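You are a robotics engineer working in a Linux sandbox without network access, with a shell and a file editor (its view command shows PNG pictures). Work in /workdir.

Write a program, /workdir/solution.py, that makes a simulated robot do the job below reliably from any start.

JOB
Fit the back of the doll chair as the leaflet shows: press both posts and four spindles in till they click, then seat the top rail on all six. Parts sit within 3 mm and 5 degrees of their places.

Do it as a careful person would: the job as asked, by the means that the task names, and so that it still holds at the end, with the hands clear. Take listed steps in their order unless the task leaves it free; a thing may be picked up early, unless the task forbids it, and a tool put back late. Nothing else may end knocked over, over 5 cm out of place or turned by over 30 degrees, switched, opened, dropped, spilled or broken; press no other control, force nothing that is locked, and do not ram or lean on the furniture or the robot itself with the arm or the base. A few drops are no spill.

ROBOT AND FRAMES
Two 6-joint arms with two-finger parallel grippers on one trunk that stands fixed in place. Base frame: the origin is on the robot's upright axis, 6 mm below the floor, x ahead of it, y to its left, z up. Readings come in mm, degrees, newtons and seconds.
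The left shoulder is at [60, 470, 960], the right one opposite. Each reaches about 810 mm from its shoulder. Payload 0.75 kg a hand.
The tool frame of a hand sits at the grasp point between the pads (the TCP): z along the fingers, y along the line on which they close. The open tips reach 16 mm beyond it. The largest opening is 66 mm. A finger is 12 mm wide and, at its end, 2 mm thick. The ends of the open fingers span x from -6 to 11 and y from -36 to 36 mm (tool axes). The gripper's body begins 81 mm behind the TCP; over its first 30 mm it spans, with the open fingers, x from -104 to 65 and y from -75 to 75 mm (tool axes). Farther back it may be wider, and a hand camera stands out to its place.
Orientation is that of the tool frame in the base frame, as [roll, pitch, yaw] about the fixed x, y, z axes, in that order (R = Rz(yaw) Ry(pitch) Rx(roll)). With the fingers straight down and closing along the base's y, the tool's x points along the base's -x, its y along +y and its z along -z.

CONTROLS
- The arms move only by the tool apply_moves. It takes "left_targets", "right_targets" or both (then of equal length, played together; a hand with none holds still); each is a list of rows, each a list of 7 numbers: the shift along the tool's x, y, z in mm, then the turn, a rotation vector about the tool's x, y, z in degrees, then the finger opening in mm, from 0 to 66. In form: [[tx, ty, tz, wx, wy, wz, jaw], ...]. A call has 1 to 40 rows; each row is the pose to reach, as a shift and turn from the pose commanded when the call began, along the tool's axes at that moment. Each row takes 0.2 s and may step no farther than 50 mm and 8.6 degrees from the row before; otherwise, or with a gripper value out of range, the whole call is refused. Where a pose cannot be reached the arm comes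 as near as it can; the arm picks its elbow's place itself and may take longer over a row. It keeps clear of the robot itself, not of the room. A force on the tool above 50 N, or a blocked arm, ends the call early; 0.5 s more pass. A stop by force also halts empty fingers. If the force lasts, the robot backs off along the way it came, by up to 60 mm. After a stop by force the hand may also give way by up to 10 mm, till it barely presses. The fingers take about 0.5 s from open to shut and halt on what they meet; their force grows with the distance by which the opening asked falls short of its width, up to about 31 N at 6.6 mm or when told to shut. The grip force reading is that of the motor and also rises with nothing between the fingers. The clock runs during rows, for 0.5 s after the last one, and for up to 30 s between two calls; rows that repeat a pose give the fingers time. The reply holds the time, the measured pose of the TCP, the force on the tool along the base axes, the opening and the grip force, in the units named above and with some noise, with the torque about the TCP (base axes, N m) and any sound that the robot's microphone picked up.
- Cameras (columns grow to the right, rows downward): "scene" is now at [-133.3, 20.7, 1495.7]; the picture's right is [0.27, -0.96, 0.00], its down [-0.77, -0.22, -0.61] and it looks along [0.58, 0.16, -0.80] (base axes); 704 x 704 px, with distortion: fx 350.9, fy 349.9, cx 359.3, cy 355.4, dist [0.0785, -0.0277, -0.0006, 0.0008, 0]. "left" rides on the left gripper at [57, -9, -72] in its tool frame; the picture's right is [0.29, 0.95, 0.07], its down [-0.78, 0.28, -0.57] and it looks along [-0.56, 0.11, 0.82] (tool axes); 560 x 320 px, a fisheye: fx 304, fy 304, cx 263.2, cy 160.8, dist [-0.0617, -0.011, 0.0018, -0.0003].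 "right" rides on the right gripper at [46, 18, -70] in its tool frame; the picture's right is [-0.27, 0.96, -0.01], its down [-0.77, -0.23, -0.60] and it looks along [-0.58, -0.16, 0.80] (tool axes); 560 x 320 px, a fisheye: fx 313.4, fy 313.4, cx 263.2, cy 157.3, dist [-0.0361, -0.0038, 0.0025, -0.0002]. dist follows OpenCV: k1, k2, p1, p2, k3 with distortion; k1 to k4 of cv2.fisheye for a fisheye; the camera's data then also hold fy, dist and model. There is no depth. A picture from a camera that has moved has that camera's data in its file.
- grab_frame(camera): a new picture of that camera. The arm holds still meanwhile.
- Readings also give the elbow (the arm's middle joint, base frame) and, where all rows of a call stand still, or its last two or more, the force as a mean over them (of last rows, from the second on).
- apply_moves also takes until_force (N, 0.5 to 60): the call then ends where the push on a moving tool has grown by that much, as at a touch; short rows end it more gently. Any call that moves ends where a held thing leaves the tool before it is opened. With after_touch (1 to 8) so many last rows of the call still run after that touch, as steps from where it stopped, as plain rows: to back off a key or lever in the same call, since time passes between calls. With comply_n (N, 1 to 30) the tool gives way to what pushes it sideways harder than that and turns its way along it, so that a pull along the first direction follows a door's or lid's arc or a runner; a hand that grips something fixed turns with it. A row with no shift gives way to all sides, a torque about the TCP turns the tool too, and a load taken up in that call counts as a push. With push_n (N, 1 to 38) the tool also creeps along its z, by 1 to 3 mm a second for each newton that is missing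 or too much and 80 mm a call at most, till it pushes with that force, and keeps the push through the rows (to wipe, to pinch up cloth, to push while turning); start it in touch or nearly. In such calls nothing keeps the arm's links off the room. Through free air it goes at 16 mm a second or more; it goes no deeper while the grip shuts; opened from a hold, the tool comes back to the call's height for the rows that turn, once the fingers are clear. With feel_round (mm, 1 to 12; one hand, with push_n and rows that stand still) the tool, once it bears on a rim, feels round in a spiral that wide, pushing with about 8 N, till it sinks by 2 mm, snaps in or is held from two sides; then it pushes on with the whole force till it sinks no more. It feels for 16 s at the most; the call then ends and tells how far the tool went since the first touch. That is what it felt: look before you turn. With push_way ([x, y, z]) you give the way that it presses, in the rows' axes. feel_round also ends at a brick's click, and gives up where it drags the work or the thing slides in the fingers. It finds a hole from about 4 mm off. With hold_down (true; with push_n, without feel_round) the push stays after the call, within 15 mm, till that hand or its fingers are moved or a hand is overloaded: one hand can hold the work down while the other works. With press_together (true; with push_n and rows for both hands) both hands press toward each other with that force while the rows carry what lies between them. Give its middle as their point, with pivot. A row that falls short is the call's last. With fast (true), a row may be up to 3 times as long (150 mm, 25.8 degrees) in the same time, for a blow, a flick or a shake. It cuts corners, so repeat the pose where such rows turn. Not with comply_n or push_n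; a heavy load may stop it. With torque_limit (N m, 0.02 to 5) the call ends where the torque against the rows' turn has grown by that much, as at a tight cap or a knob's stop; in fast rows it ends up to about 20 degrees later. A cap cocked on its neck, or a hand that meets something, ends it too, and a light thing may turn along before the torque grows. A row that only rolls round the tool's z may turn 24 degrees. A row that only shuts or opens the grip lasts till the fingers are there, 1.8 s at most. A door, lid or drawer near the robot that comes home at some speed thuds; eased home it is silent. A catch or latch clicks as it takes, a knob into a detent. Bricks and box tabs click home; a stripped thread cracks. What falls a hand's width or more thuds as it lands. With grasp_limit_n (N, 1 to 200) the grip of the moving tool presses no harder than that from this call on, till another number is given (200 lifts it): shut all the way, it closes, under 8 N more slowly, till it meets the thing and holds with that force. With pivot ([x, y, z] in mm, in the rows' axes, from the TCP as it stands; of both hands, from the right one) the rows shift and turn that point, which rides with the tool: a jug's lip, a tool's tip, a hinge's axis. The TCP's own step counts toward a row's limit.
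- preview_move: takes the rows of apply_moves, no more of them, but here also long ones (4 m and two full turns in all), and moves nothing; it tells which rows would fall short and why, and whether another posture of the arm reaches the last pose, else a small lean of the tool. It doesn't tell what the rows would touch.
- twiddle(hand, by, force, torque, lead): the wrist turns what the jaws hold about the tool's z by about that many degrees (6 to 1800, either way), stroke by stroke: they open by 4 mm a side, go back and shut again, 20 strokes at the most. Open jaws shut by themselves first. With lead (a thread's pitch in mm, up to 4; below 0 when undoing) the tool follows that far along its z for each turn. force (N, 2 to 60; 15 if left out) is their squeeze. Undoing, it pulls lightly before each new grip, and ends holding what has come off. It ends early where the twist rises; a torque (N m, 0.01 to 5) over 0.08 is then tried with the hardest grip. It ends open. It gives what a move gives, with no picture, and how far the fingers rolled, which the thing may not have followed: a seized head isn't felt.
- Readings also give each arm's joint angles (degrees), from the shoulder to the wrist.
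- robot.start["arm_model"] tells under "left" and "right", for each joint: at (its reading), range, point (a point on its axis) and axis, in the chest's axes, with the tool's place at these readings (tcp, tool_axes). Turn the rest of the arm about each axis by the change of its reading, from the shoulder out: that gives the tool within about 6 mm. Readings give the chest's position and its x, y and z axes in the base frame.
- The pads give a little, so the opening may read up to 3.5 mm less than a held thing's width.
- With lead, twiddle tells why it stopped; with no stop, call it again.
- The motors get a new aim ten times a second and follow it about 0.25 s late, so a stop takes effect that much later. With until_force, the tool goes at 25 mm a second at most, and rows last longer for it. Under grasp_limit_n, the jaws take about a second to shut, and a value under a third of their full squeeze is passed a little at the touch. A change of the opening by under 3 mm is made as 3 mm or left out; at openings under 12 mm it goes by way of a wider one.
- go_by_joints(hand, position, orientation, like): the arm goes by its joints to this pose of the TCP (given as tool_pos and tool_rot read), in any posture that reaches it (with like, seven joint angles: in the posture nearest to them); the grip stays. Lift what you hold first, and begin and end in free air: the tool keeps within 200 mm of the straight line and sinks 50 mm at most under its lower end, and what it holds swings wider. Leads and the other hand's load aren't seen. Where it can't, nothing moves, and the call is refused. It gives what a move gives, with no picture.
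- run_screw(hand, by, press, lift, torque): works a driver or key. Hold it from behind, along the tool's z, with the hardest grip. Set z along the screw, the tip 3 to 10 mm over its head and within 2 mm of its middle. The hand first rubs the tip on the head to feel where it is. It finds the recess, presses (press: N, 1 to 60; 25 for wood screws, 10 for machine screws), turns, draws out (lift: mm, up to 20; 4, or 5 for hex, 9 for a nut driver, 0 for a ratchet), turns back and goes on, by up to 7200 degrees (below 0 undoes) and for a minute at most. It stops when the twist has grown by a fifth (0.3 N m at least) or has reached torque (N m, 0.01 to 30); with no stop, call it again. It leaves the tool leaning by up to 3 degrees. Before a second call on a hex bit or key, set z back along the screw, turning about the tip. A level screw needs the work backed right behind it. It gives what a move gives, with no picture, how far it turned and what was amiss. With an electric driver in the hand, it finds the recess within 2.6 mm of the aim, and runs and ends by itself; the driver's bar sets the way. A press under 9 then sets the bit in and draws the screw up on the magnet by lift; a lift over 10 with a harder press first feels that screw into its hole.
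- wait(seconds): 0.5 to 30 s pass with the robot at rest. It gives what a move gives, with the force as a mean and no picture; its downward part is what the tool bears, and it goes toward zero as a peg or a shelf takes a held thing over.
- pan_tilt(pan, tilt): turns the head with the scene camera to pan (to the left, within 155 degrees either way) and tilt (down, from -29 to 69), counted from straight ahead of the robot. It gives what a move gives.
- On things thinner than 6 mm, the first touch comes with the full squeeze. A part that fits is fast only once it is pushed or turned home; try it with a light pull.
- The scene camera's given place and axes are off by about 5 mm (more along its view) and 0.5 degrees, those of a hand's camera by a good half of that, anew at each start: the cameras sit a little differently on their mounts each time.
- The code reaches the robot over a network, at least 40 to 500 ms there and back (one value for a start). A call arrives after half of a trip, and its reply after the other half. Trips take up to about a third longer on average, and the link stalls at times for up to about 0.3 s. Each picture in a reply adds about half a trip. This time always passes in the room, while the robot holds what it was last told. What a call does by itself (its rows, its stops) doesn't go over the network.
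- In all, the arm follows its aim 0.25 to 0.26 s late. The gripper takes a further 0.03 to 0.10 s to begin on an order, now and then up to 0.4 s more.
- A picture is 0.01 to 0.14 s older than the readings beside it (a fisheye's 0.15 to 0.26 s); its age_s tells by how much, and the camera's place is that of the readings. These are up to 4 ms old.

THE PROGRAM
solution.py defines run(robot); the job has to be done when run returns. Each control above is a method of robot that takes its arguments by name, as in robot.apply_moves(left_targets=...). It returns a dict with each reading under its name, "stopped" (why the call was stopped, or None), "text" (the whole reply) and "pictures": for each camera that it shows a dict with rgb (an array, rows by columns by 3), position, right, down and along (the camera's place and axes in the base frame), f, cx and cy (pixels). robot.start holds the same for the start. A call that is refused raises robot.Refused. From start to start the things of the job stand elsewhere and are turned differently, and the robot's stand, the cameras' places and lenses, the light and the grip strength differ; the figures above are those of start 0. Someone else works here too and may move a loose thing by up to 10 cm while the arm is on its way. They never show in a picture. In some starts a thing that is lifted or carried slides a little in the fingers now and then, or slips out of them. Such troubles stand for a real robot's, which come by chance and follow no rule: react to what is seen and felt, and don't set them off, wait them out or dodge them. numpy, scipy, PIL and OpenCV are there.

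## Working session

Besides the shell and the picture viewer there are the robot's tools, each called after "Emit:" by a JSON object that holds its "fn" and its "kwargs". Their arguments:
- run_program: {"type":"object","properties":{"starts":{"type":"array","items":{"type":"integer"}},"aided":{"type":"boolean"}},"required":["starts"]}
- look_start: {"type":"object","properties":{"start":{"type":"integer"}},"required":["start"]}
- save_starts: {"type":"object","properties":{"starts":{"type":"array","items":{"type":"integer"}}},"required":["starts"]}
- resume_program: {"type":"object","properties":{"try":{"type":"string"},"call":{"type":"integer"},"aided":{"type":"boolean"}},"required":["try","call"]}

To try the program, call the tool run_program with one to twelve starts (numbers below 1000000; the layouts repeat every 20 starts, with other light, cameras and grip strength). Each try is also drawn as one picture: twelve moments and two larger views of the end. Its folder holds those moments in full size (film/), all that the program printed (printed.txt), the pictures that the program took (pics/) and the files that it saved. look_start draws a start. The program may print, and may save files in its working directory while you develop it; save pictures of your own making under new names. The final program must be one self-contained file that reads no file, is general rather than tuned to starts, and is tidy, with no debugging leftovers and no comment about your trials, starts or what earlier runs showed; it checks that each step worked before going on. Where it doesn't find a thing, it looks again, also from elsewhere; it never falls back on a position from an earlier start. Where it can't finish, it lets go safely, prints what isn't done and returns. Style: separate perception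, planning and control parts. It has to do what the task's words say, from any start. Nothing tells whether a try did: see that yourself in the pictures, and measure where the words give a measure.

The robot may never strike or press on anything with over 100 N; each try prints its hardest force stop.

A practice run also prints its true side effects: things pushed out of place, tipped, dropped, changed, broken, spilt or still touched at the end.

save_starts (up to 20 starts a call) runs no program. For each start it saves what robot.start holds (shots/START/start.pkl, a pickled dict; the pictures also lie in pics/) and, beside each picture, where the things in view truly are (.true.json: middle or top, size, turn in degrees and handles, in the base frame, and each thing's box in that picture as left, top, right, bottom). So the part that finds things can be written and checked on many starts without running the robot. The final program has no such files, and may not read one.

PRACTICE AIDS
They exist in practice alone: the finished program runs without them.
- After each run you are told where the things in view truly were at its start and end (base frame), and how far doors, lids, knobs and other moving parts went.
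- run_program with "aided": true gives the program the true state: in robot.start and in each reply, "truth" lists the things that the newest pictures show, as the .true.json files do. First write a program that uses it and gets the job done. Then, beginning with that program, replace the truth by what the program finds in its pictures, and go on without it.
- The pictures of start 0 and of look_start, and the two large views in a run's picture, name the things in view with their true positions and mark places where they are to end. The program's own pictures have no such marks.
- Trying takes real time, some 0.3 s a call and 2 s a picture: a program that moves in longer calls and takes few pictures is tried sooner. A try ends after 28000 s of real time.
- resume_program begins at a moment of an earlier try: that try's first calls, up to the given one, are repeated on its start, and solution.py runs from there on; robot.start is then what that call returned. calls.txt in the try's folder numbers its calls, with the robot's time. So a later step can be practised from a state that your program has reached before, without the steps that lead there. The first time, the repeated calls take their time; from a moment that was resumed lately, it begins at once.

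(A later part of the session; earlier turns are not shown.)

```bash
cd /workdir && wc -l src/* && cat src/10_geometry.py src/20_shapes.py src/30_picture.py
```

```text
  266 src/10_geometry.py
   60 src/20_shapes.py
  122 src/30_picture.py
  184 src/40_fit.py
  169 src/50_world.py
  127 src/55_search.py
  326 src/60_plan.py
  115 src/70_arm.py
  236 src/80_job.py
 1605 total
import copy
import itertools
from collections import namedtuple
from functools import cached_property, lru_cache

import cv2
import numpy as np
from scipy import ndimage
from scipy.sparse.csgraph import dijkstra
from scipy.spatial import ConvexHull
from scipy.spatial.transform import Rotation

# ======================================================================================
# Geometry: poses are 4 x 4 matrices, lengths are in mm, angles in degrees
# ======================================================================================

UP = np.array([0.0, 0.0, 1.0])


def unit(v):
    return v / (np.linalg.norm(v, axis=-1, keepdims=True) + 1e-12)


def shift(x=0.0, y=0.0, z=0.0):
    return np.array([[1, 0, 0, x], [0, 1, 0, y], [0, 0, 1, z], [0, 0, 0, 1.0]])


def cos_sin(angle):
    return np.cos(np.radians(angle)), np.sin(np.radians(angle))


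def turn_x(angle):
    c, s = cos_sin(angle)
    return np.array([[1, 0, 0, 0], [0, c, -s, 0], [0, s, c, 0], [0, 0, 0, 1.0]])


def turn_y(angle):
    c, s = cos_sin(angle)
    return np.array([[c, 0, s, 0], [0, 1, 0, 0], [-s, 0, c, 0], [0, 0, 0, 1.0]])


def turn_z(angle):
    c, s = cos_sin(angle)
    return np.array([[c, -s, 0, 0], [s, c, 0, 0], [0, 0, 1, 0], [0, 0, 0, 1.0]])


def sized(scale):
    return np.diag([scale, scale, scale, 1.0])


def from_twist(twist):
    """The pose of a shift (first three numbers) and a rotation vector (last three)."""
    pose = shift(*twist[:3])
    pose[:3, :3] = cv2.Rodrigues(np.radians(np.asarray(twist[3:], float)))[0]
    return pose


def to_twist(pose):
    return np.r_[pose[:3, 3], Rotation.from_matrix(pose[:3, :3]).as_rotvec(degrees=True)]


def inverse(pose):
    return np.linalg.inv(pose)


def rigid(pose):
    """The pose without its change of size."""
    return pose @ sized(1 / np.linalg.norm(pose[:3, 0]))


def bearing(vector):
    return np.degrees(np.arctan2(vector[1], vector[0]))


def carry(pose, points):
    return np.asarray(points, float) @ pose[:3, :3].T + pose[:3, 3]


def angle_between(a, b):
    return np.degrees(np.arccos(np.clip(unit(a) @ unit(b), -1, 1)))


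def wrapped(angle, period=360.0):
    return (angle + period / 2) % period - period / 2


# What a picture shows just inside an edge.
PAINT, FOLD, CREAM, WOOD, BLACK = range(5)

Edges = namedtuple("Edges", "points along outward kind")


class Block:
    """A convex solid, given by its corners."""

    def __init__(self, corners, kind):
        self.corners = np.array(corners, float)
        self.kind = kind
        hull = ConvexHull(self.corners)
        self.planes = np.unique(hull.equations.round(6), axis=0)
        self.ridges = []
        for face, neighbours in enumerate(hull.neighbors):
            for k, other in enumerate(neighbours):
                first, second = hull.equations[face, :3], hull.equations[other, :3]
                if other > face and first @ second < 0.99999:
                    a, b = self.corners[np.delete(hull.simplices[face], k)]
                    upper, lower = (first, second) if first[2] >= second[2] else (second, first)
                    self.ridges.append((a, b, upper, lower))

    @classmethod
    def box(cls, xs, ys, zs, kind):
        return cls(list(itertools.product(xs, ys, zs)), kind)

    def wire(self, spacing):
        """Points along all ridges."""
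        return np.vstack([np.linspace(a, b, int(np.linalg.norm(b - a) / spacing) + 2)
                          for a, b, _, _ in self.ridges])

    def edges(self, eye):
        """The outline, and the folds between a painted top and its sides, as seen from eye."""
        rows = []
        for a, b, upper, lower in self.ridges:
            sees_upper, sees_lower = (eye - a) @ upper > 0, (eye - a) @ lower > 0
            if sees_upper != sees_lower:
                outward, kind = upper + lower, self.kind
            elif sees_upper and self.kind == PAINT and upper[2] - lower[2] > 0.6:
                outward, kind = lower - upper, FOLD
            else:
                continue
            count = int(np.linalg.norm(b - a)) + 1
            points = a + np.outer((np.arange(count) + 0.5) / count, b - a)
            rows.append(np.c_[points, np.tile([*unit(b - a), *outward, kind], (count, 1))])
        rows = np.vstack(rows) if rows else np.zeros((0, 10))
        return Edges(rows[:, :3], rows[:, 3:6], rows[:, 6:9], rows[:, 9].astype(int))

    def hides(self, eye, points, margin):
        """Which of the points lie behind this solid, grown by margin."""
        at_eye = self.planes[:, :3] @ eye + self.planes[:, 3] - margin
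        rate = (points - eye) @ self.planes[:, :3].T
        crossing = -at_eye / np.where(np.abs(rate) < 1e-9, 1e-9, rate)
        enters = np.where(rate < -1e-9, crossing, 0).max(axis=1)
        leaves = np.where(rate >= -1e-9, crossing, 1).min(axis=1)
        return np.maximum(enters, 0) < np.minimum(leaves, 1)

    def distance(self, points):
        return (points @ self.planes[:, :3].T + self.planes[:, 3]).max(axis=1)


class Turned:
    """A turned stick along z, with its lower shoulder at z = 0 and a bare tenon at each end."""

    def __init__(self, body, tenon_radius, tip_radius, kind):
        self.kind = kind
        self.tenon_radius, self.shaft_radius = tenon_radius, body[-1][1]
        tenon = [(0.0, tenon_radius), (TENON - TAPER, tenon_radius), (TENON, tip_radius)]
        self.profile = np.array([(-z, r) for z, r in tenon[::-1]] + body
                                + [(STICK + z, r) for z, r in tenon])
        self.heights = np.arange(-TENON + 0.5, STICK + TENON, 1.0)
        self.planes = np.array([(*cos_sin(angle), 0, -tenon_radius) for angle in range(0, 360, 45)]
                               + [(0, 0, -1, -TENON), (0, 0, 1, -STICK - TENON)])

    def radius(self, z):
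        return np.interp(z, *self.profile.T)

    def wire(self, spacing):
        z = np.r_[-TENON, np.linspace(0.01, STICK - 0.01, int(STICK / spacing) + 2),
                  STICK + TENON - TAPER, STICK + TENON]
        return np.vstack([np.c_[self.radius(z) * c, self.radius(z) * s, z]
                          for c, s in map(cos_sin, range(0, 360, 45))])

    def edges(self, eye):
        """Both flanks and the rims of the tips and shoulders, as seen from eye."""
        far, toward = np.hypot(eye[0], eye[1]) + 1e-6, np.arctan2(eye[1], eye[0])
        z = self.heights
        r = self.radius(z)
        slope = (self.radius(z + 0.2) - self.radius(z - 0.2)) / 0.4
        cosine = (r - slope * (z - eye[2])) / far
        kind = np.where((z > 0) & (z < STICK), self.kind, WOOD)
        rows = []
        for side in (1, -1):
            angle = toward + side * np.arccos(np.clip(cosine, -1, 1))
            c, s = np.cos(angle), np.sin(angle)
            flank = np.c_[r * c, r * s, z, slope * c, slope * s, np.ones_like(z), c, s, -slope, kind]
            rows.append(flank[np.abs(cosine) < 0.9])
        for index, facing, kind in ((0, -1, WOOD), (3, -1, self.kind), (-4, 1, self.kind), (-1, 1, WOOD)):
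            height, rim = self.profile[index]
            turn = np.arange(-1.2, 1.21, 1 / rim)
            turn -= turn.mean()
            face_seen = (eye[2] - height) * facing > 0
            if face_seen and kind != WOOD:
                turn = turn[np.abs(np.sin(turn)) * rim > self.tenon_radius + 0.7]
            angle = toward + turn + np.pi * face_seen
            c, s, one = np.cos(angle), np.sin(angle), np.ones_like(angle)
            rows.append(np.c_[rim * c, rim * s, height * one, -s, c, 0 * one,
                              0 * one, 0 * one, facing * one, kind * one])
        rows = np.vstack(rows)
        sight = unit(eye - rows[:, :3])
        probes = rows[:, None, :3] + sight[:, None] * np.array([-12, -6, 3, 6, 12, 20])[:, None]
        rows = rows[self.distance(probes).min(axis=1) > -0.05]
        return Edges(rows[:, :3], unit(rows[:, 3:6]), rows[:, 6:9], rows[:, 9].astype(int))

    def hides(self, eye, points, margin):
        way = points - eye
        share = np.clip(-(way[:, :2] @ eye[:2]) / ((way[:, :2] ** 2).sum(axis=1) + 1e-9), 0, 1)
        return self.distance(eye + way * share[:, None]) < margin

    def distance(self, points):
        z = points[..., 2]
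        return np.maximum(np.hypot(points[..., 0], points[..., 1]) - self.radius(z),
                          np.maximum(-TENON - z, z - STICK - TENON))


class Kinematics:
    """An arm's six joints: waist, shoulder, elbow, forearm roll, wrist bend, wrist roll."""

    LOW = np.array([-150.0, -90.0, 22.0, -165.0, 5.0, -168.0])
    HIGH = np.array([150.0, 68.5, 166.0, 165.0, 120.0, 168.0])
    UPPER_ARM = np.array([59.55, 0.0, 300.0])
    FOREARM, HAND = 300.0, 199.75

    def __init__(self, side):
        self.mirror = -1 if side == "left" else 1
        self.shoulder = np.array([60.0, -470.0 * self.mirror, 960.0])

    def frames(self, q):
        """The frames behind the shoulder, the elbow and the wrist's bend, and the tool's."""
        shoulder = shift(*self.shoulder) @ turn_z(self.mirror * q[0]) @ turn_y(q[1])
        elbow = shoulder @ shift(*self.UPPER_ARM) @ turn_y(q[2])
        wrist = elbow @ shift(z=self.FOREARM) @ turn_z(self.mirror * q[3]) @ turn_y(q[4])
        return shoulder, elbow, wrist, wrist @ shift(z=self.HAND) @ turn_z(self.mirror * q[5])

    def tool(self, q):
        return self.frames(q)[3]

    def jacobian(self, q, point):
        """The shift of a point that rides with the tool, and the tool's turn, per degree of each joint."""
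        shoulder, elbow, wrist, _ = self.frames(q)
        axes = np.array([self.mirror * UP, shoulder[:3, 1], elbow[:3, 1],
                         self.mirror * elbow[:3, 2], wrist[:3, 1], self.mirror * wrist[:3, 2]])
        origins = np.array([frame[:3, 3] for frame in (shoulder, shoulder, elbow, wrist, wrist, wrist)])
        return np.vstack([np.radians(np.cross(axes, point - origins)).T, axes.T])

    def joints(self, tool):
        """The joint angles for a tool pose, with the elbow up and the wrist bent forward, or None."""
        wrist = tool[:3, 3] - self.HAND * tool[:3, 2] - self.shoulder
        upper, fore = np.linalg.norm(self.UPPER_ARM), self.FOREARM
        cosine = (wrist @ wrist - upper ** 2 - fore ** 2) / (2 * upper * fore)
        if abs(cosine) > 1:
            return None
        bend, crank = np.arccos(cosine), np.arctan2(self.UPPER_ARM[0], self.UPPER_ARM[2])
        lean = (np.arctan2(np.hypot(*wrist[:2]), wrist[2])
                - np.arctan2(fore * np.sin(bend), upper + fore * cosine))
        waist, (shoulder, elbow) = bearing(wrist), np.degrees([lean - crank, bend + crank])
        m = (turn_z(waist) @ turn_y(shoulder + elbow))[:3, :3].T @ tool[:3, :3]
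        roll, flex, spin = bearing(m[:, 2]), angle_between(m[:, 2], UP), bearing((-m[2, 0], m[2, 1]))
        return np.array([self.mirror * waist, shoulder, elbow, self.mirror * roll, flex, self.mirror * spin])

    def allows(self, q):
        return bool(np.all(q >= self.LOW) and np.all(q <= self.HIGH))


def attitude(heading, dip):
    """The tool's turn with its fingers along heading, dipped below the level, the camera underneath."""
    return turn_z(heading) @ turn_y(90 + dip)


# ======================================================================================
# The shapes of the kit (at a nominal size; its true size is measured) and of the hands.
# The chair's frame: origin in the middle of the seat's top, x toward the back, z up.
# ======================================================================================

STICK, TENON, TAPER = 93.9, 11.6, 4.0
POST = Turned([(0.0, 7.5), (3.3, 8.25), (8.0, 7.1), (13.5, 9.0), (22.2, 9.75), (31.5, 8.65), (39.0, 6.9),
               (42.4, 8.35), (46.8, 7.15), (70.0, 7.25), (STICK, 7.3)], 4.75, 3.0, PAINT)
SPINDLE = Turned([(0.0, 5.85), (3.3, 6.75), (8.0, 5.5), (13.5, 7.4), (22.2, 8.25), (31.5, 7.2), (39.0, 5.35),
                  (42.4, 6.8), (46.8, 5.7), (70.0, 5.8), (STICK, 5.9)], 3.35, 1.6, CREAM)
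SEAT = Block.box((-72.7, 72.7), (-83.85, 83.85), (-16.7, 0), PAINT)
ARCH = np.array([(0.0, 38.1), (14.0, 37.7), (28.0, 36.6), (42.0, 34.7), (56.0, 32.0), (70.0, 28.2), (83.85, 22.6)])
RAIL = Block([(x, side * y, z) for x in (-9.5, 9.5) for side in (1, -1) for y, top in ARCH for z in (0, top)], PAINT)
BACK_X = 53.7
HOLES = np.array([(BACK_X, y, 0.0) for y in (64.85, 36.9, 12.3, -12.3, -36.9, -64.85)])
HOLE_RADII = np.array([4.9, 3.6, 3.6, 3.6, 3.6, 4.9])
BOARD_Z, STAND_Z = -107.3, -90.3
STANDS = np.array([(x, y, STAND_Z) for x, y in ((-87.3, 257.5), (-87.3, 181.4), (-87.3, -161.8),
                                               (-87.3, -237.8), (7.7, -161.8), (7.7, -237.8))])
STAND_BLOCKS = (Block.box((-112, -63), (157, 282), (BOARD_Z, STAND_Z), WOOD),
                Block.box((-112, 32), (-262, -137), (BOARD_Z, STAND_Z), WOOD))
LEGS = Block([(a * x, b * y, z) for x, y, z in ((62, 72, -17), (85, 93, BOARD_Z))
              for a in (1, -1) for b in (1, -1)], PAINT)
TABLE_Z = BOARD_Z - 20
BOARD = Block.box((-164, 122), (-314, 314), (TABLE_Z - 50, BOARD_Z), WOOD)
TABLE = Block.box((-500, 500), (-900, 900), (TABLE_Z - 200, TABLE_Z), WOOD)
LEAFLET_SPACE = Block([(x, y, z) for x, z in ((130, TABLE_Z), (215, 140), (400, 140), (400, TABLE_Z))
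                       for y in (-560, 560)], CREAM)

ROBOT_BLOCKS = (Block.box((-300, 165), (-650, 650), (600, 838), BLACK),
                *(Block.box((-120, 135), (y - 80, y + 80), (800, 1000), BLACK) for y in (470, -470)))
HAND_BLOCKS = (Block.box((-38, 38), (-75, 75), (-112, -79), BLACK),
               Block.box((-32, 32), (-32, 32), (-215, -112), BLACK),
               Block.box((-106, -30), (-25, 25), (-130, -78), BLACK))
HAND_CAMERA = Block.box((-13, 13), (-13, 13), (-28, -1), BLACK)
FOREARM = Block.box((-28, 28), (-45, 45), (-20, 315), BLACK)


class Finger(Block):
    """A finger in the tool's frame with the jaws shut; side is the sign of its y."""

    def __init__(self, side):
        self.flip = np.array([1, side, 1])
        sections = ((17, 7.6, -2.4, 0.2, 1.9), (-26, 16.2, -17.8, 4.4, 20.4), (-52, 23.0, -28.0, 7.0, 26.0),
                    (-81, 24.0, -28.0, 0.0, 26.0))
        super().__init__(self.flip * [(x, y, z) for z, *spans in sections for x in spans[:2] for y in spans[2:]],
                         BLACK)

    def edges(self, eye):
        """The three ridges that the hand's own camera sees as the finger's outline."""
        ridges = (((8.19, 3.16, 14.0), (14.23, 16.06, -16.0), (1, 1, 0), 30),
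                  ((-3.36, 0.47, 14.0), (-15.62, 3.84, -20.0), (-1, -1, 0), 30),
                  ((-1.5, 0.24, 16.88), (6.0, 0.24, 17.1), (0, -1, 1), 8))
        rows = np.vstack([np.c_[np.linspace(a, b, count), np.tile([*unit(np.subtract(b, a)), *outward], (count, 1))]
                          for a, b, outward, count in ridges]) * np.tile(self.flip, 3)
        return Edges(rows[:, :3], rows[:, 3:6], rows[:, 6:], np.full(len(rows), BLACK))


FINGERS = {1: Finger(1), -1: Finger(-1)}

# ======================================================================================
# Perception, part 1: what a single picture shows
# ======================================================================================


def ramp(value, low, high):
    return np.clip((value - low) / (high - low), 0, 1)


def paintness(rgb):
    """Above zero for the kit's blue-green paint, below zero for wood."""
    red, green, blue = rgb[..., 0], rgb[..., 1], rgb[..., 2]
    return (0.65 * green + 0.35 * blue - red) / (0.65 * green + 0.35 * blue + red + 20)


class Picture:
    """A picture with its lens. Points are given in the camera's frame."""

    def __init__(self, data):
        self.rgb = np.asarray(data["rgb"], np.float32)
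        self.size = np.array(self.rgb.shape[1::-1])
        self.focal = np.array([data["f"], data.get("fy", data["f"])])
        self.centre = np.array([data["cx"], data["cy"]])
        self.dist = np.array(data.get("dist", np.zeros(5)), float)
        self.fisheye = data.get("model") == "fisheye"
        self.told_pose = shift(*data["position"])
        axes = np.array([data["right"], data["down"], data["along"]]).T
        self.told_pose[:3, :3] = Rotation.from_matrix(axes).as_matrix()

    def project(self, points):
        k = self.dist
        if self.fisheye:
            off = np.hypot(points[..., 0], points[..., 1]) + 1e-9
            angle = np.arctan2(off, points[..., 2])
            a2 = np.minimum(angle, 1.4) ** 2
            bent = angle * (1 + a2 * (k[0] + a2 * (k[1] + a2 * (k[2] + a2 * k[3]))))
            return points[..., :2] * (bent / off)[..., None] * self.focal + self.centre
        depth = np.maximum(points[..., 2], 1.0)
        x, y = points[..., 0] / depth, points[..., 1] / depth
        r2 = np.minimum(x * x + y * y, 3.0)
        grow = 1 + r2 * (k[0] + r2 * (k[1] + r2 * k[4]))
        return np.stack([x * grow + 2 * k[2] * x * y + k[3] * (r2 + 2 * x * x),
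                         y * grow + 2 * k[3] * x * y + k[2] * (r2 + 2 * y * y)], -1) * self.focal + self.centre

    def rays(self, pixels):
        matrix = np.array([[self.focal[0], 0, self.centre[0]], [0, self.focal[1], self.centre[1]], [0, 0, 1]])
        undistort = cv2.fisheye.undistortPoints if self.fisheye else cv2.undistortPoints
        flat = undistort(np.array(pixels, float).reshape(-1, 1, 2), matrix, self.dist)[:, 0]
        return unit(np.c_[flat, np.ones(len(flat))])

    def covers(self, points, border=3):
        pixels = self.project(points)
        inside = np.all((pixels >= border) & (pixels <= self.size - 1 - border), axis=-1)
        return inside & (unit(points)[..., 2] > 0.57)

    def colours(self, pixels):
        """The colours at a two-dimensional array of pixel places."""
        pixels = pixels.astype(np.float32)
        return cv2.remap(self.rgb, pixels[..., 0], pixels[..., 1], cv2.INTER_LINEAR,
                         borderMode=cv2.BORDER_REPLICATE)

    def edge_candidates(self, pixels, normals, kind, reach):
        """Searches along each normal for edges that suit the kind.

        Gives two tables with a column for each whole step from -reach to reach: how well an edge
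        there suits (0 where there is none), and its exact offset.
        """
        steps = np.arange(-reach - 3, reach + 4)
        line = pixels[:, None] + normals[:, None] * steps[:, None]
        across = (normals[:, ::-1] * [1, -1])[:, None]
        colour = sum(self.colours(line + k * across) for k in (-1.2, 0, 1.2)) / 3
        light, paint = colour.mean(axis=2), paintness(colour)
        change = np.gradient(colour, axis=1)
        grey = change.mean(axis=2)
        strength = np.sqrt(grey ** 2 + 2.0 * ((change - grey[..., None]) ** 2).sum(axis=2))
        before, here, after = strength[:, 2:-4], strength[:, 3:-3], strength[:, 4:-2]
        light_in, light_out, paint_in, paint_out = light[:, 1:-5], light[:, 5:-1], paint[:, 1:-5], paint[:, 5:-1]
        painted = ramp(paint_in, 0.04, 0.10)
        bare = (1 - ramp(paint_in, 0.08, 0.16)) * ramp(light_in, 25, 45)
        darker_out = ramp((light_in - light_out) / (light_in + 10), 0.03, 0.2)
        suits = np.choose(kind[:, None], [
            painted * (0.4 + 0.6 * ramp(paint_in - paint_out, 0.02, 0.10)),
            painted * ramp(paint_out, 0.02, 0.08) * darker_out,
            bare,
            bare * (0.4 + 0.6 * ramp(paint_out - paint_in, 0.0, 0.05)),
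            (1 - ramp(light_in, 90, 140)) * ramp(light_out - light_in, 5, 25)])
        peak = (here >= before) & (here > after)
        inside = np.all((line[:, 3:-3] >= 2) & (line[:, 3:-3] <= self.size - 3), axis=-1)
        score = peak * inside * suits * here ** 2 / (here ** 2 + 5.0 ** 2)
        exact = steps[3:-3] + np.clip(0.5 * (after - before) / (2 * here - before - after + 1e-6), -0.5, 0.5)
        glare = 0.7 * (light_out - light_in) / (light_out + light_in + 1)  # the brighter side spreads
        return score, exact + glare

    @cached_property
    def dark_spots(self):
        """The middles and areas of small dark spots with paint all round: empty holes in the seat."""
        light = cv2.GaussianBlur(self.rgb[..., 1], (0, 0), 0.6)
        width = 55 if self.fisheye else 9
        ground = cv2.morphologyEx(light, cv2.MORPH_CLOSE, np.ones((width // 2 | 1, width), np.uint8))
        depth = 1 - light / (ground + 1)
        paint = paintness(self.rgb)
        labels, _ = ndimage.label(depth > 0.36)
        spots = []
        for number, box in enumerate(ndimage.find_objects(labels), 1):
            rows, columns = (slice(part.start - 4, part.stop + 4) for part in box)
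            if (min(rows.start, columns.start) < 0 or rows.stop > self.size[1] or columns.stop > self.size[0]
                    or max(rows.stop - rows.start, columns.stop - columns.start) > width + 12):
                continue
            away = ndimage.distance_transform_edt(labels[rows, columns] != number)
            ring = (away > 1.5) & (away < 3.1)
            if np.mean(paint[rows, columns][ring] > 0.07) < 0.9:
                continue
            local = 1 - light[rows, columns] / np.median(light[rows, columns][ring])
            deepest = local[away == 0].max()
            if deepest < 0.3 or local[ring].max() > 0.6 * deepest:
                continue
            weight = ramp(local, 0.25 * deepest, 0.6 * deepest) * (away < 2.1)
            row, column = ndimage.center_of_mass(weight)
            spots.append((columns.start + column, rows.start + row, weight.sum()))
        return np.array(spots).reshape(-1, 3)
```

```bash
cd /workdir && cat src/40_fit.py src/50_world.py
```

```text
# ======================================================================================
# Perception, part 2: fitting known shapes to a picture
# ======================================================================================

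# margin: how far round a body nothing else is trusted to be in view; holes: (middle, radius) of empty ones.
Body = namedtuple("Body", "name shape margin holes", defaults=(1.5, ()))
Fit = namedtuple("Fit", "state covariance found expected surprise merit")


class Marks:
    """The edge points and holes of the sought bodies that a picture should show at one state.

    Each mark is one row: a pixel, the direction in which it is measured, and how far it moves
    that way for each variable of the state. A hole makes two rows. The last variables are the flaws
    of the picture itself: outlines of each kind may look swollen, and all of it a little warped.
    """

    SPACING, FLAWS = 4, 11

    def __init__(self, picture, bodies, sought, poses, slopes, flaws):
        self.picture, self.bodies, self.poses = picture, bodies, poses
        self.backs = inverse(poses)
        edges, holes = [np.zeros((0, 10))], [np.zeros((0, 10))]
        for index, body in enumerate(bodies):
            if body.name in sought:
                edges.append(self.edge_rows(index))
                holes += [self.hole_rows(index, *hole) for hole in body.holes]
        self.edge_count = sum(map(len, edges))
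        rows = np.vstack(edges + holes)
        points, self.pixels, self.normals = rows[:, :3], rows[:, 3:5], rows[:, 5:7]
        self.kind, self.owner, self.area = rows[:, 7].astype(int), rows[:, 8].astype(int), rows[:, 9]
        points = np.c_[points, np.ones(len(points))]
        seen = np.einsum("nij,nj->ni", poses[self.owner, :3], points)
        gradient = np.stack([((picture.project(seen + 0.01 * axis) - picture.project(seen)) * self.normals)
                             .sum(axis=1) / 0.01 for axis in np.eye(3)], axis=1)
        zoom, is_edge = picture.focal[0] / np.linalg.norm(seen, axis=1), np.arange(len(rows)) < self.edge_count
        swell = np.eye(5)[self.kind] * (is_edge * np.hypot(0.2, 0.1 * zoom))[:, None]
        warp = np.c_[0.002 * (self.pixels - picture.centre), np.full(len(rows), 0.2)]
        flawed = np.c_[swell, warp * self.normals[:, :1], warp * self.normals[:, 1:]]
        self.pixels = self.pixels + self.normals * (flawed @ flaws)[:, None]
        self.slopes = np.c_[np.einsum("ni,knij,nj->nk", gradient, slopes[:, self.owner, :3], points, optimize=True),
                            flawed]
        self.noise = np.hypot(0.8, 0.35 * zoom)
        self.noise[self.edge_count:] /= 3
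        self.worth = np.where(is_edge, 1.0, 5.0)

    def in_view(self, index, points):
        seen = carry(self.poses[index], points)
        free = self.picture.covers(seen)
        for other, (body, back) in enumerate(zip(self.bodies, self.backs)):
            if other != index and free.any():
                free[free] = ~body.shape.hides(back[:3, 3], carry(back, seen[free]), body.margin)
        return free

    def edge_rows(self, index):
        edges = self.bodies[index].shape.edges(self.backs[index][:3, 3])
        free = self.in_view(index, edges.points)
        points, along, outward, kind = (part[free] for part in edges)
        pixels, ahead, outside = (self.picture.project(carry(self.poses[index], points + 0.1 * step))
                                  for step in (0, along, outward))
        normals = unit((ahead - pixels)[:, ::-1] * [1, -1])
        normals *= np.sign((normals * (outside - pixels)).sum(axis=1, keepdims=True))
        spacing = self.SPACING if self.picture.fisheye else 2
        _, kept = np.unique(np.c_[pixels // spacing, normals.round()], axis=0, return_index=True)
        return np.c_[points, pixels, normals, kind, np.full(len(kind), index), np.zeros(len(kind))][kept]

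    def hole_rows(self, index, middle, radius):
        rim = middle + radius * np.array([(*cos_sin(angle), 0) for angle in range(0, 360, 20)])
        if unit(self.backs[index][:3, 3] - middle)[2] < 0.12 or not self.in_view(index, rim).all():
            return np.zeros((0, 10))
        m = cv2.moments(self.picture.project(carry(self.poses[index], rim)).astype(np.float32))
        return np.array([(*middle, m["m10"] / m["m00"], m["m01"] / m["m00"], *normal, 0, index, m["m00"])
                         for normal in np.eye(2)])

    def search(self, reach):
        """Collects, for each mark, the best few places in the picture where it may truly be."""
        count = self.edge_count
        score, exact = self.picture.edge_candidates(self.pixels[:count], self.normals[:count],
                                                    self.kind[:count], reach)
        best = np.argsort(-score, axis=1)[:, :2 + reach // 8]
        self.scores = np.take_along_axis(score, best, 1).astype(np.float32)
        self.offsets = np.take_along_axis(exact, best, 1).astype(np.float32)
        spots = np.vstack([self.picture.dark_spots, (-1e3, -1e3, 1)])
        self.spot_offsets = spots[:, :2] - self.pixels[count:, None]
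        ratio = (spots[:, 2] + 12) / (self.area[count:, None] + 12)
        self.spot_scores = (ratio > 0.6) & (ratio < 2.0)

    def match(self, moved, blur):
        """For rows of supposed shifts of the marks: the matching offsets, and how good each match is."""
        count = self.edge_count
        fits = self.scores * np.exp(-0.5 * ((self.offsets - moved[:, :count, None].astype(np.float32)) / blur) ** 2)
        offsets = self.offsets[np.arange(count), fits.argmax(axis=2)]
        holes = np.repeat(moved[:, count:].reshape(len(moved), -1, 2), 2, axis=1)
        misses = np.linalg.norm(self.spot_offsets - holes[:, :, None], axis=3)
        spot_fits = self.spot_scores * np.exp(-0.5 * (misses / blur) ** 2)
        spots = self.spot_offsets[np.arange(holes.shape[1]), spot_fits.argmax(axis=2)]
        return (np.c_[offsets, (spots * self.normals[count:]).sum(axis=2)],
                np.c_[fits.max(axis=2), spot_fits.max(axis=2)])


class ShapeFitter:
    """Finds the state at which the sought bodies lie on their outlines in a picture.

    poses_at(state) gives each body's pose in the camera's frame. The state is searched in units of
    its own uncertainty, from many first guesses, and the best result is a Kalman update.
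    """

    def __init__(self, picture, bodies, poses_at):
        self.picture, self.bodies, self.poses_at = picture, bodies, poses_at

    def marks(self, deviation):
        return Marks(self.picture, self.bodies, self.sought,
                     self.poses_at(self.state + self.root @ deviation), self.slopes, deviation[-Marks.FLAWS:])

    def prepare(self, sought, state, covariance):
        """Finds the few directions of the state that move the sought bodies, and gives their marks."""
        values, vectors = np.linalg.eigh(covariance)
        root = (vectors * np.sqrt(np.abs(values)))[:, values > 1e-12]
        poses = self.poses_at(state)
        slopes = np.array([(self.poses_at(state + 1e-3 * column) - poses) / 1e-3 for column in root.T])
        chosen = [body.name in sought for body in self.bodies]
        basis, weights, _ = np.linalg.svd(slopes[:, chosen].reshape(len(slopes), -1), full_matrices=False)
        basis = basis[:, weights > 1e-5]
        self.sought, self.state = sought, state
        self.root, self.slopes = np.pad(root @ basis, ((0, 0), (0, Marks.FLAWS))), np.tensordot(basis.T, slopes, 1)
        return self.marks(np.zeros(self.root.shape[1]))

    def narrowed(self, covariance, information):
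        return covariance - self.root @ (np.eye(len(information)) - inverse(information)) @ self.root.T

    def foresee(self, sought, state, covariance):
        """The covariance that a good fit would leave."""
        marks = self.prepare(sought, state, covariance)
        information = (0.7 / marks.noise ** 2 * marks.slopes.T) @ marks.slopes
        return self.narrowed(covariance, information + np.eye(len(information)))

    def fit(self, sought, state, covariance):
        """The fit, or None if too little of the sought bodies is in view."""
        marks = self.prepare(sought, state, covariance)
        if marks.edge_count < 12:
            return None
        results = [self.refine(guess, covariance) for guess in self.first_guesses(marks)]
        return max(filter(None, results), key=lambda fit: fit.merit, default=None)

    def first_guesses(self, marks):
        spread = np.percentile(np.linalg.norm(marks.slopes, axis=1), 90)
        marks.search(int(np.clip(3 * spread + 4, 6, 70)))
        size = marks.slopes.shape[1]
        guesses = np.random.default_rng(0).normal(size=(int(np.clip(25 * spread, 12, 300)), size)) * 1.2
        guesses[0] = 0
        for blur in np.geomspace(np.clip(0.7 * spread, 2.0, 12.0), 1.8, 7):
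            offsets, fits = marks.match(guesses @ marks.slopes.T, blur)
            weighted = (fits * marks.worth / (2 * blur) ** 2)[:, None] * marks.slopes.T
            guesses = np.linalg.solve(weighted @ marks.slopes + np.eye(size), weighted @ offsets[..., None])[..., 0]
        moved = guesses @ marks.slopes.T
        merit = marks.match(moved, 1.8)[1] @ marks.worth - (guesses ** 2).sum(axis=1)
        chosen = []
        for k in np.argsort(-merit):
            if len(chosen) < 4 and all(np.abs(moved[k] - moved[other]).max() > 5 for other in chosen):
                chosen.append(k)
        return guesses[chosen]

    def refine(self, deviation, covariance):
        identity = np.eye(len(deviation))
        for blurs in ((4.0, 3.0, 2.5), (2.5, 2.0, 1.5), (1.2, 1.0, 1.0)):
            marks = self.marks(deviation)
            if marks.edge_count < 12:
                return None
            marks.search(int(3 * blurs[0]))
            step = np.zeros_like(deviation)
            for blur in blurs:
                (offsets,), (fits,) = marks.match((marks.slopes @ step)[None], blur)
                weighted = fits / marks.noise ** 2 * marks.slopes.T
                information = weighted @ marks.slopes + identity
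                step = np.linalg.solve(information, weighted @ offsets - deviation)
            deviation = deviation + step
        surprise = deviation @ deviation
        names = [body.name for body in self.bodies]
        found, expected = (dict(zip(names, np.bincount(marks.owner, share * marks.worth, len(names))))
                           for share in (fits > 0.3, 1.0))
        return Fit(self.state + self.root @ deviation, self.narrowed(covariance, information),
                   found, expected, surprise, (fits - 0.25) @ marks.worth - surprise)


# ======================================================================================
# Perception, part 3: one Kalman filter over the kit, the cameras and the arms' errors
# ======================================================================================


class Part:
    """A loose part. hole: the one it stands in; leeway: how far it may have moved unseen."""

    def __init__(self, name, shape):
        self.name, self.shape = name, shape
        self.hole, self.leeway, self.fitted, self.standing = None, None, False, False


class World:
    """A tree of frames, each with an uncertain twist against its parent; pictures narrow them down."""

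    JOINT_OFFSETS = (0.8, 0.8, 1.0, 2.5, 1.8, 2.5)
    PLAY = np.array([0.6, 0.6, 0.6, 0.25, 0.25, 0.25])

    def __init__(self, arms, pictures):
        self.arms, self.parts = arms, []
        self.pictures = {camera: Picture(data) for camera, data in pictures.items()}
        self.state, self.covariance = np.zeros(0), np.zeros((0, 0))
        self.slots, self.links = {}, {}
        self.postures = {side: arm.q for side, arm in arms.items()}
        self.link("scene camera", None, self.pictures["scene"].told_pose, (4, 4, 9, 0.4, 0.4, 0.4))
        for side, arm in arms.items():
            self.link(side + " base", None, np.eye(4), (2.5, 2.5, 2.5, 0.3, 0.3, 0.3),
                      about=shift(*arm.kinematics.shoulder))
            self.renew(side + " joints", self.JOINT_OFFSETS)
            self.link(side, side + " joints", np.eye(4), self.PLAY)
            self.link(side + " camera", side, inverse(arm.tool) @ self.pictures[side].told_pose,
                      (1.6, 1.6, 4.0, 0.2, 0.2, 0.2))

    def renew(self, name, spread):
        """Forgets all that is known about a group of variables."""
        if name not in self.slots:
            self.slots[name] = len(self.state) + np.arange(len(spread))
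            self.state = np.pad(self.state, (0, len(spread)))
            self.covariance = np.pad(self.covariance, (0, len(spread)))
        self.loosen(name, spread, keep=0.0)

    def loosen(self, name, spread, keep=1.0):
        """Allows for a change of unknown direction in a group of variables."""
        factors, noise = np.ones_like(self.state), np.zeros_like(self.state)
        factors[self.slots[name]], noise[self.slots[name]] = keep, spread
        self.state = self.state * factors
        self.covariance = self.covariance * np.outer(factors, factors) + np.diag(noise ** 2)

    def loosen_along(self, name, change):
        """Allows for about this change, forward or back, in a group of variables."""
        way = np.zeros_like(self.state)
        way[self.slots[name]] = change
        self.covariance = self.covariance + np.outer(way, way)

    def link(self, name, parent, rest, spread, about=None):
        """Puts a frame at rest in its parent; spread holds along and about the axes of about."""
        about = rest if about is None else about
        self.links = {**self.links, name: (parent, about, inverse(about) @ rest)}
        self.renew(name, spread)

    def place(self, part, parent, rest, spread, leeway, about=None):
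        self.link(part.name, parent, rest, spread, about)
        part.leeway, part.hole, part.standing = leeway, None, False
        if part not in self.parts:
            self.parts = self.parts + [part]

    def move_arm(self, side, q):
        """The play of an arm is known the less, the farther it goes from where it was seen."""
        keep = np.exp(-np.linalg.norm(q - self.postures[side]) / 80)
        self.loosen(side, self.PLAY * np.sqrt(1 - keep ** 2), keep)
        self.postures = {**self.postures, side: q}

    def held_by(self, side):
        return next((part for part in self.parts if self.links[part.name][0] == side), None)

    def pose(self, name, state=None, known=None):
        state = self.state if state is None else state
        known = {None: np.eye(4)} if known is None else known
        if name not in known:
            values = state[self.slots[name]]
            if name in self.links:
                parent, before, after = self.links[name]
                twist = from_twist(values[:6]) @ sized(1 + values[6]) if len(values) > 6 else from_twist(values)
                known[name] = self.pose(parent, state, known) @ before @ twist @ after
            else:
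                side = name.split()[0]
                known[name] = (self.pose(side + " base", state, known)
                               @ self.arms[side].kinematics.tool(self.postures[side] + values))
        return known[name]

    def relative(self, name, other, state=None):
        return inverse(self.pose(other, state)) @ self.pose(name, state)

    def slopes(self, name, other, points):
        """How points of one frame move along x and y of another with each variable."""
        here = carry(self.relative(name, other), points)
        moved = [carry(self.relative(name, other, self.state + 1e-4 * step), points)
                 for step in np.eye(len(self.state))]
        return ((np.array(moved) - here) / 1e-4)[..., :2].transpose(1, 2, 0)

    def doubt(self, slopes, covariance=None):
        """The largest standard deviation of the points with these slopes."""
        covariance = self.covariance if covariance is None else covariance
        return np.sqrt(np.linalg.eigvalsh(slopes @ covariance @ slopes.transpose(0, 2, 1)).max())

    def solids(self):
        """All that a picture may show: a body, the frame that carries it and its pose in that frame."""
        same, solids = np.eye(4), []
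        for side, arm in self.arms.items():
            solids += [(Body(side + " fingers", finger), side, shift(y=sign * arm.gap / 2))
                       for sign, finger in FINGERS.items()]
            solids += [(Body(side + " hand", block, 2.0), side, same) for block in HAND_BLOCKS]
            solids += [(Body(side + " hand", HAND_CAMERA, 3.0), side + " camera", same),
                       (Body(side + " hand", FOREARM, 10.0), None, arm.kinematics.frames(self.postures[side])[1])]
        if "board" in self.links:
            filled = [part.hole for part in self.parts]
            holes = [hole for index, hole in enumerate(zip(HOLES, HOLE_RADII)) if index not in filled]
            solids += [(Body("seat", SEAT, 0.3, holes), "chair", same), (Body("legs", LEGS, 0.0), "chair", same)]
            solids += [(Body("stand", block, 0.3), "board", same) for block in STAND_BLOCKS]
            solids += [(Body(part.name, part.shape, 1.0), part.name, same) for part in self.parts]
        return solids

    def fitter(self, camera):
        """A fitter for the camera's latest picture."""
        bodies, frames, places = zip(*(solid for solid in self.solids() if solid[0].name != camera + " hand"))
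        places = np.array(places)

        def poses_at(state):
            known = {None: np.eye(4)}
            return (inverse(self.pose(camera + " camera", state, known))
                    @ np.array([self.pose(frame, state, known) for frame in frames]) @ places)

        return ShapeFitter(self.pictures[camera], bodies, poses_at)

    def take_picture(self, camera, data):
        self.pictures[camera] = Picture(data)
        if camera == "scene":
            self.links = {**self.links, "scene camera": (None, self.pictures[camera].told_pose, np.eye(4))}

    def match(self, camera, sought, movable=None, leeway=None):
        """Fits the sought bodies, also supposing that the frame movable has moved by about leeway.

        Takes in the better fit and gives it; gives False if the bodies aren't there, None if they are out of view.
        """
        fitter = self.fitter(camera)
        fit = fitter.fit(sought, self.state, self.covariance)
        if fit is None or sum(fit.expected.values()) < 25:
            return None
        if movable and (fit.merit < 0.55 * sum(fit.expected.values()) or fit.surprise > 5):
            moved = copy.copy(self)
            moved.loosen(movable, leeway)
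            other = fitter.fit(sought, moved.state, moved.covariance)
            if other and other.merit > fit.merit + 4 + 0.05 * abs(fit.merit):
                fit = other
        if sum(fit.found.values()) < 0.5 * sum(fit.expected.values()) or fit.surprise > 40:
            return False
        self.state, self.covariance = fit.state, fit.covariance
        return fit

    def match_kit(self, camera, leave_out=None):
        """Fits the seat and the sticks that stand on the board or in the chair."""
        names = {part.name for part in self.parts if (part.standing or part.fitted) and part is not leave_out}
        return self.match(camera, names | {"seat"}, "board", (8, 8, 0, 0, 0, 2, 0))

    def match_part(self, camera, part):
        return self.match(camera, {part.name}, part.name, part.leeway)
```

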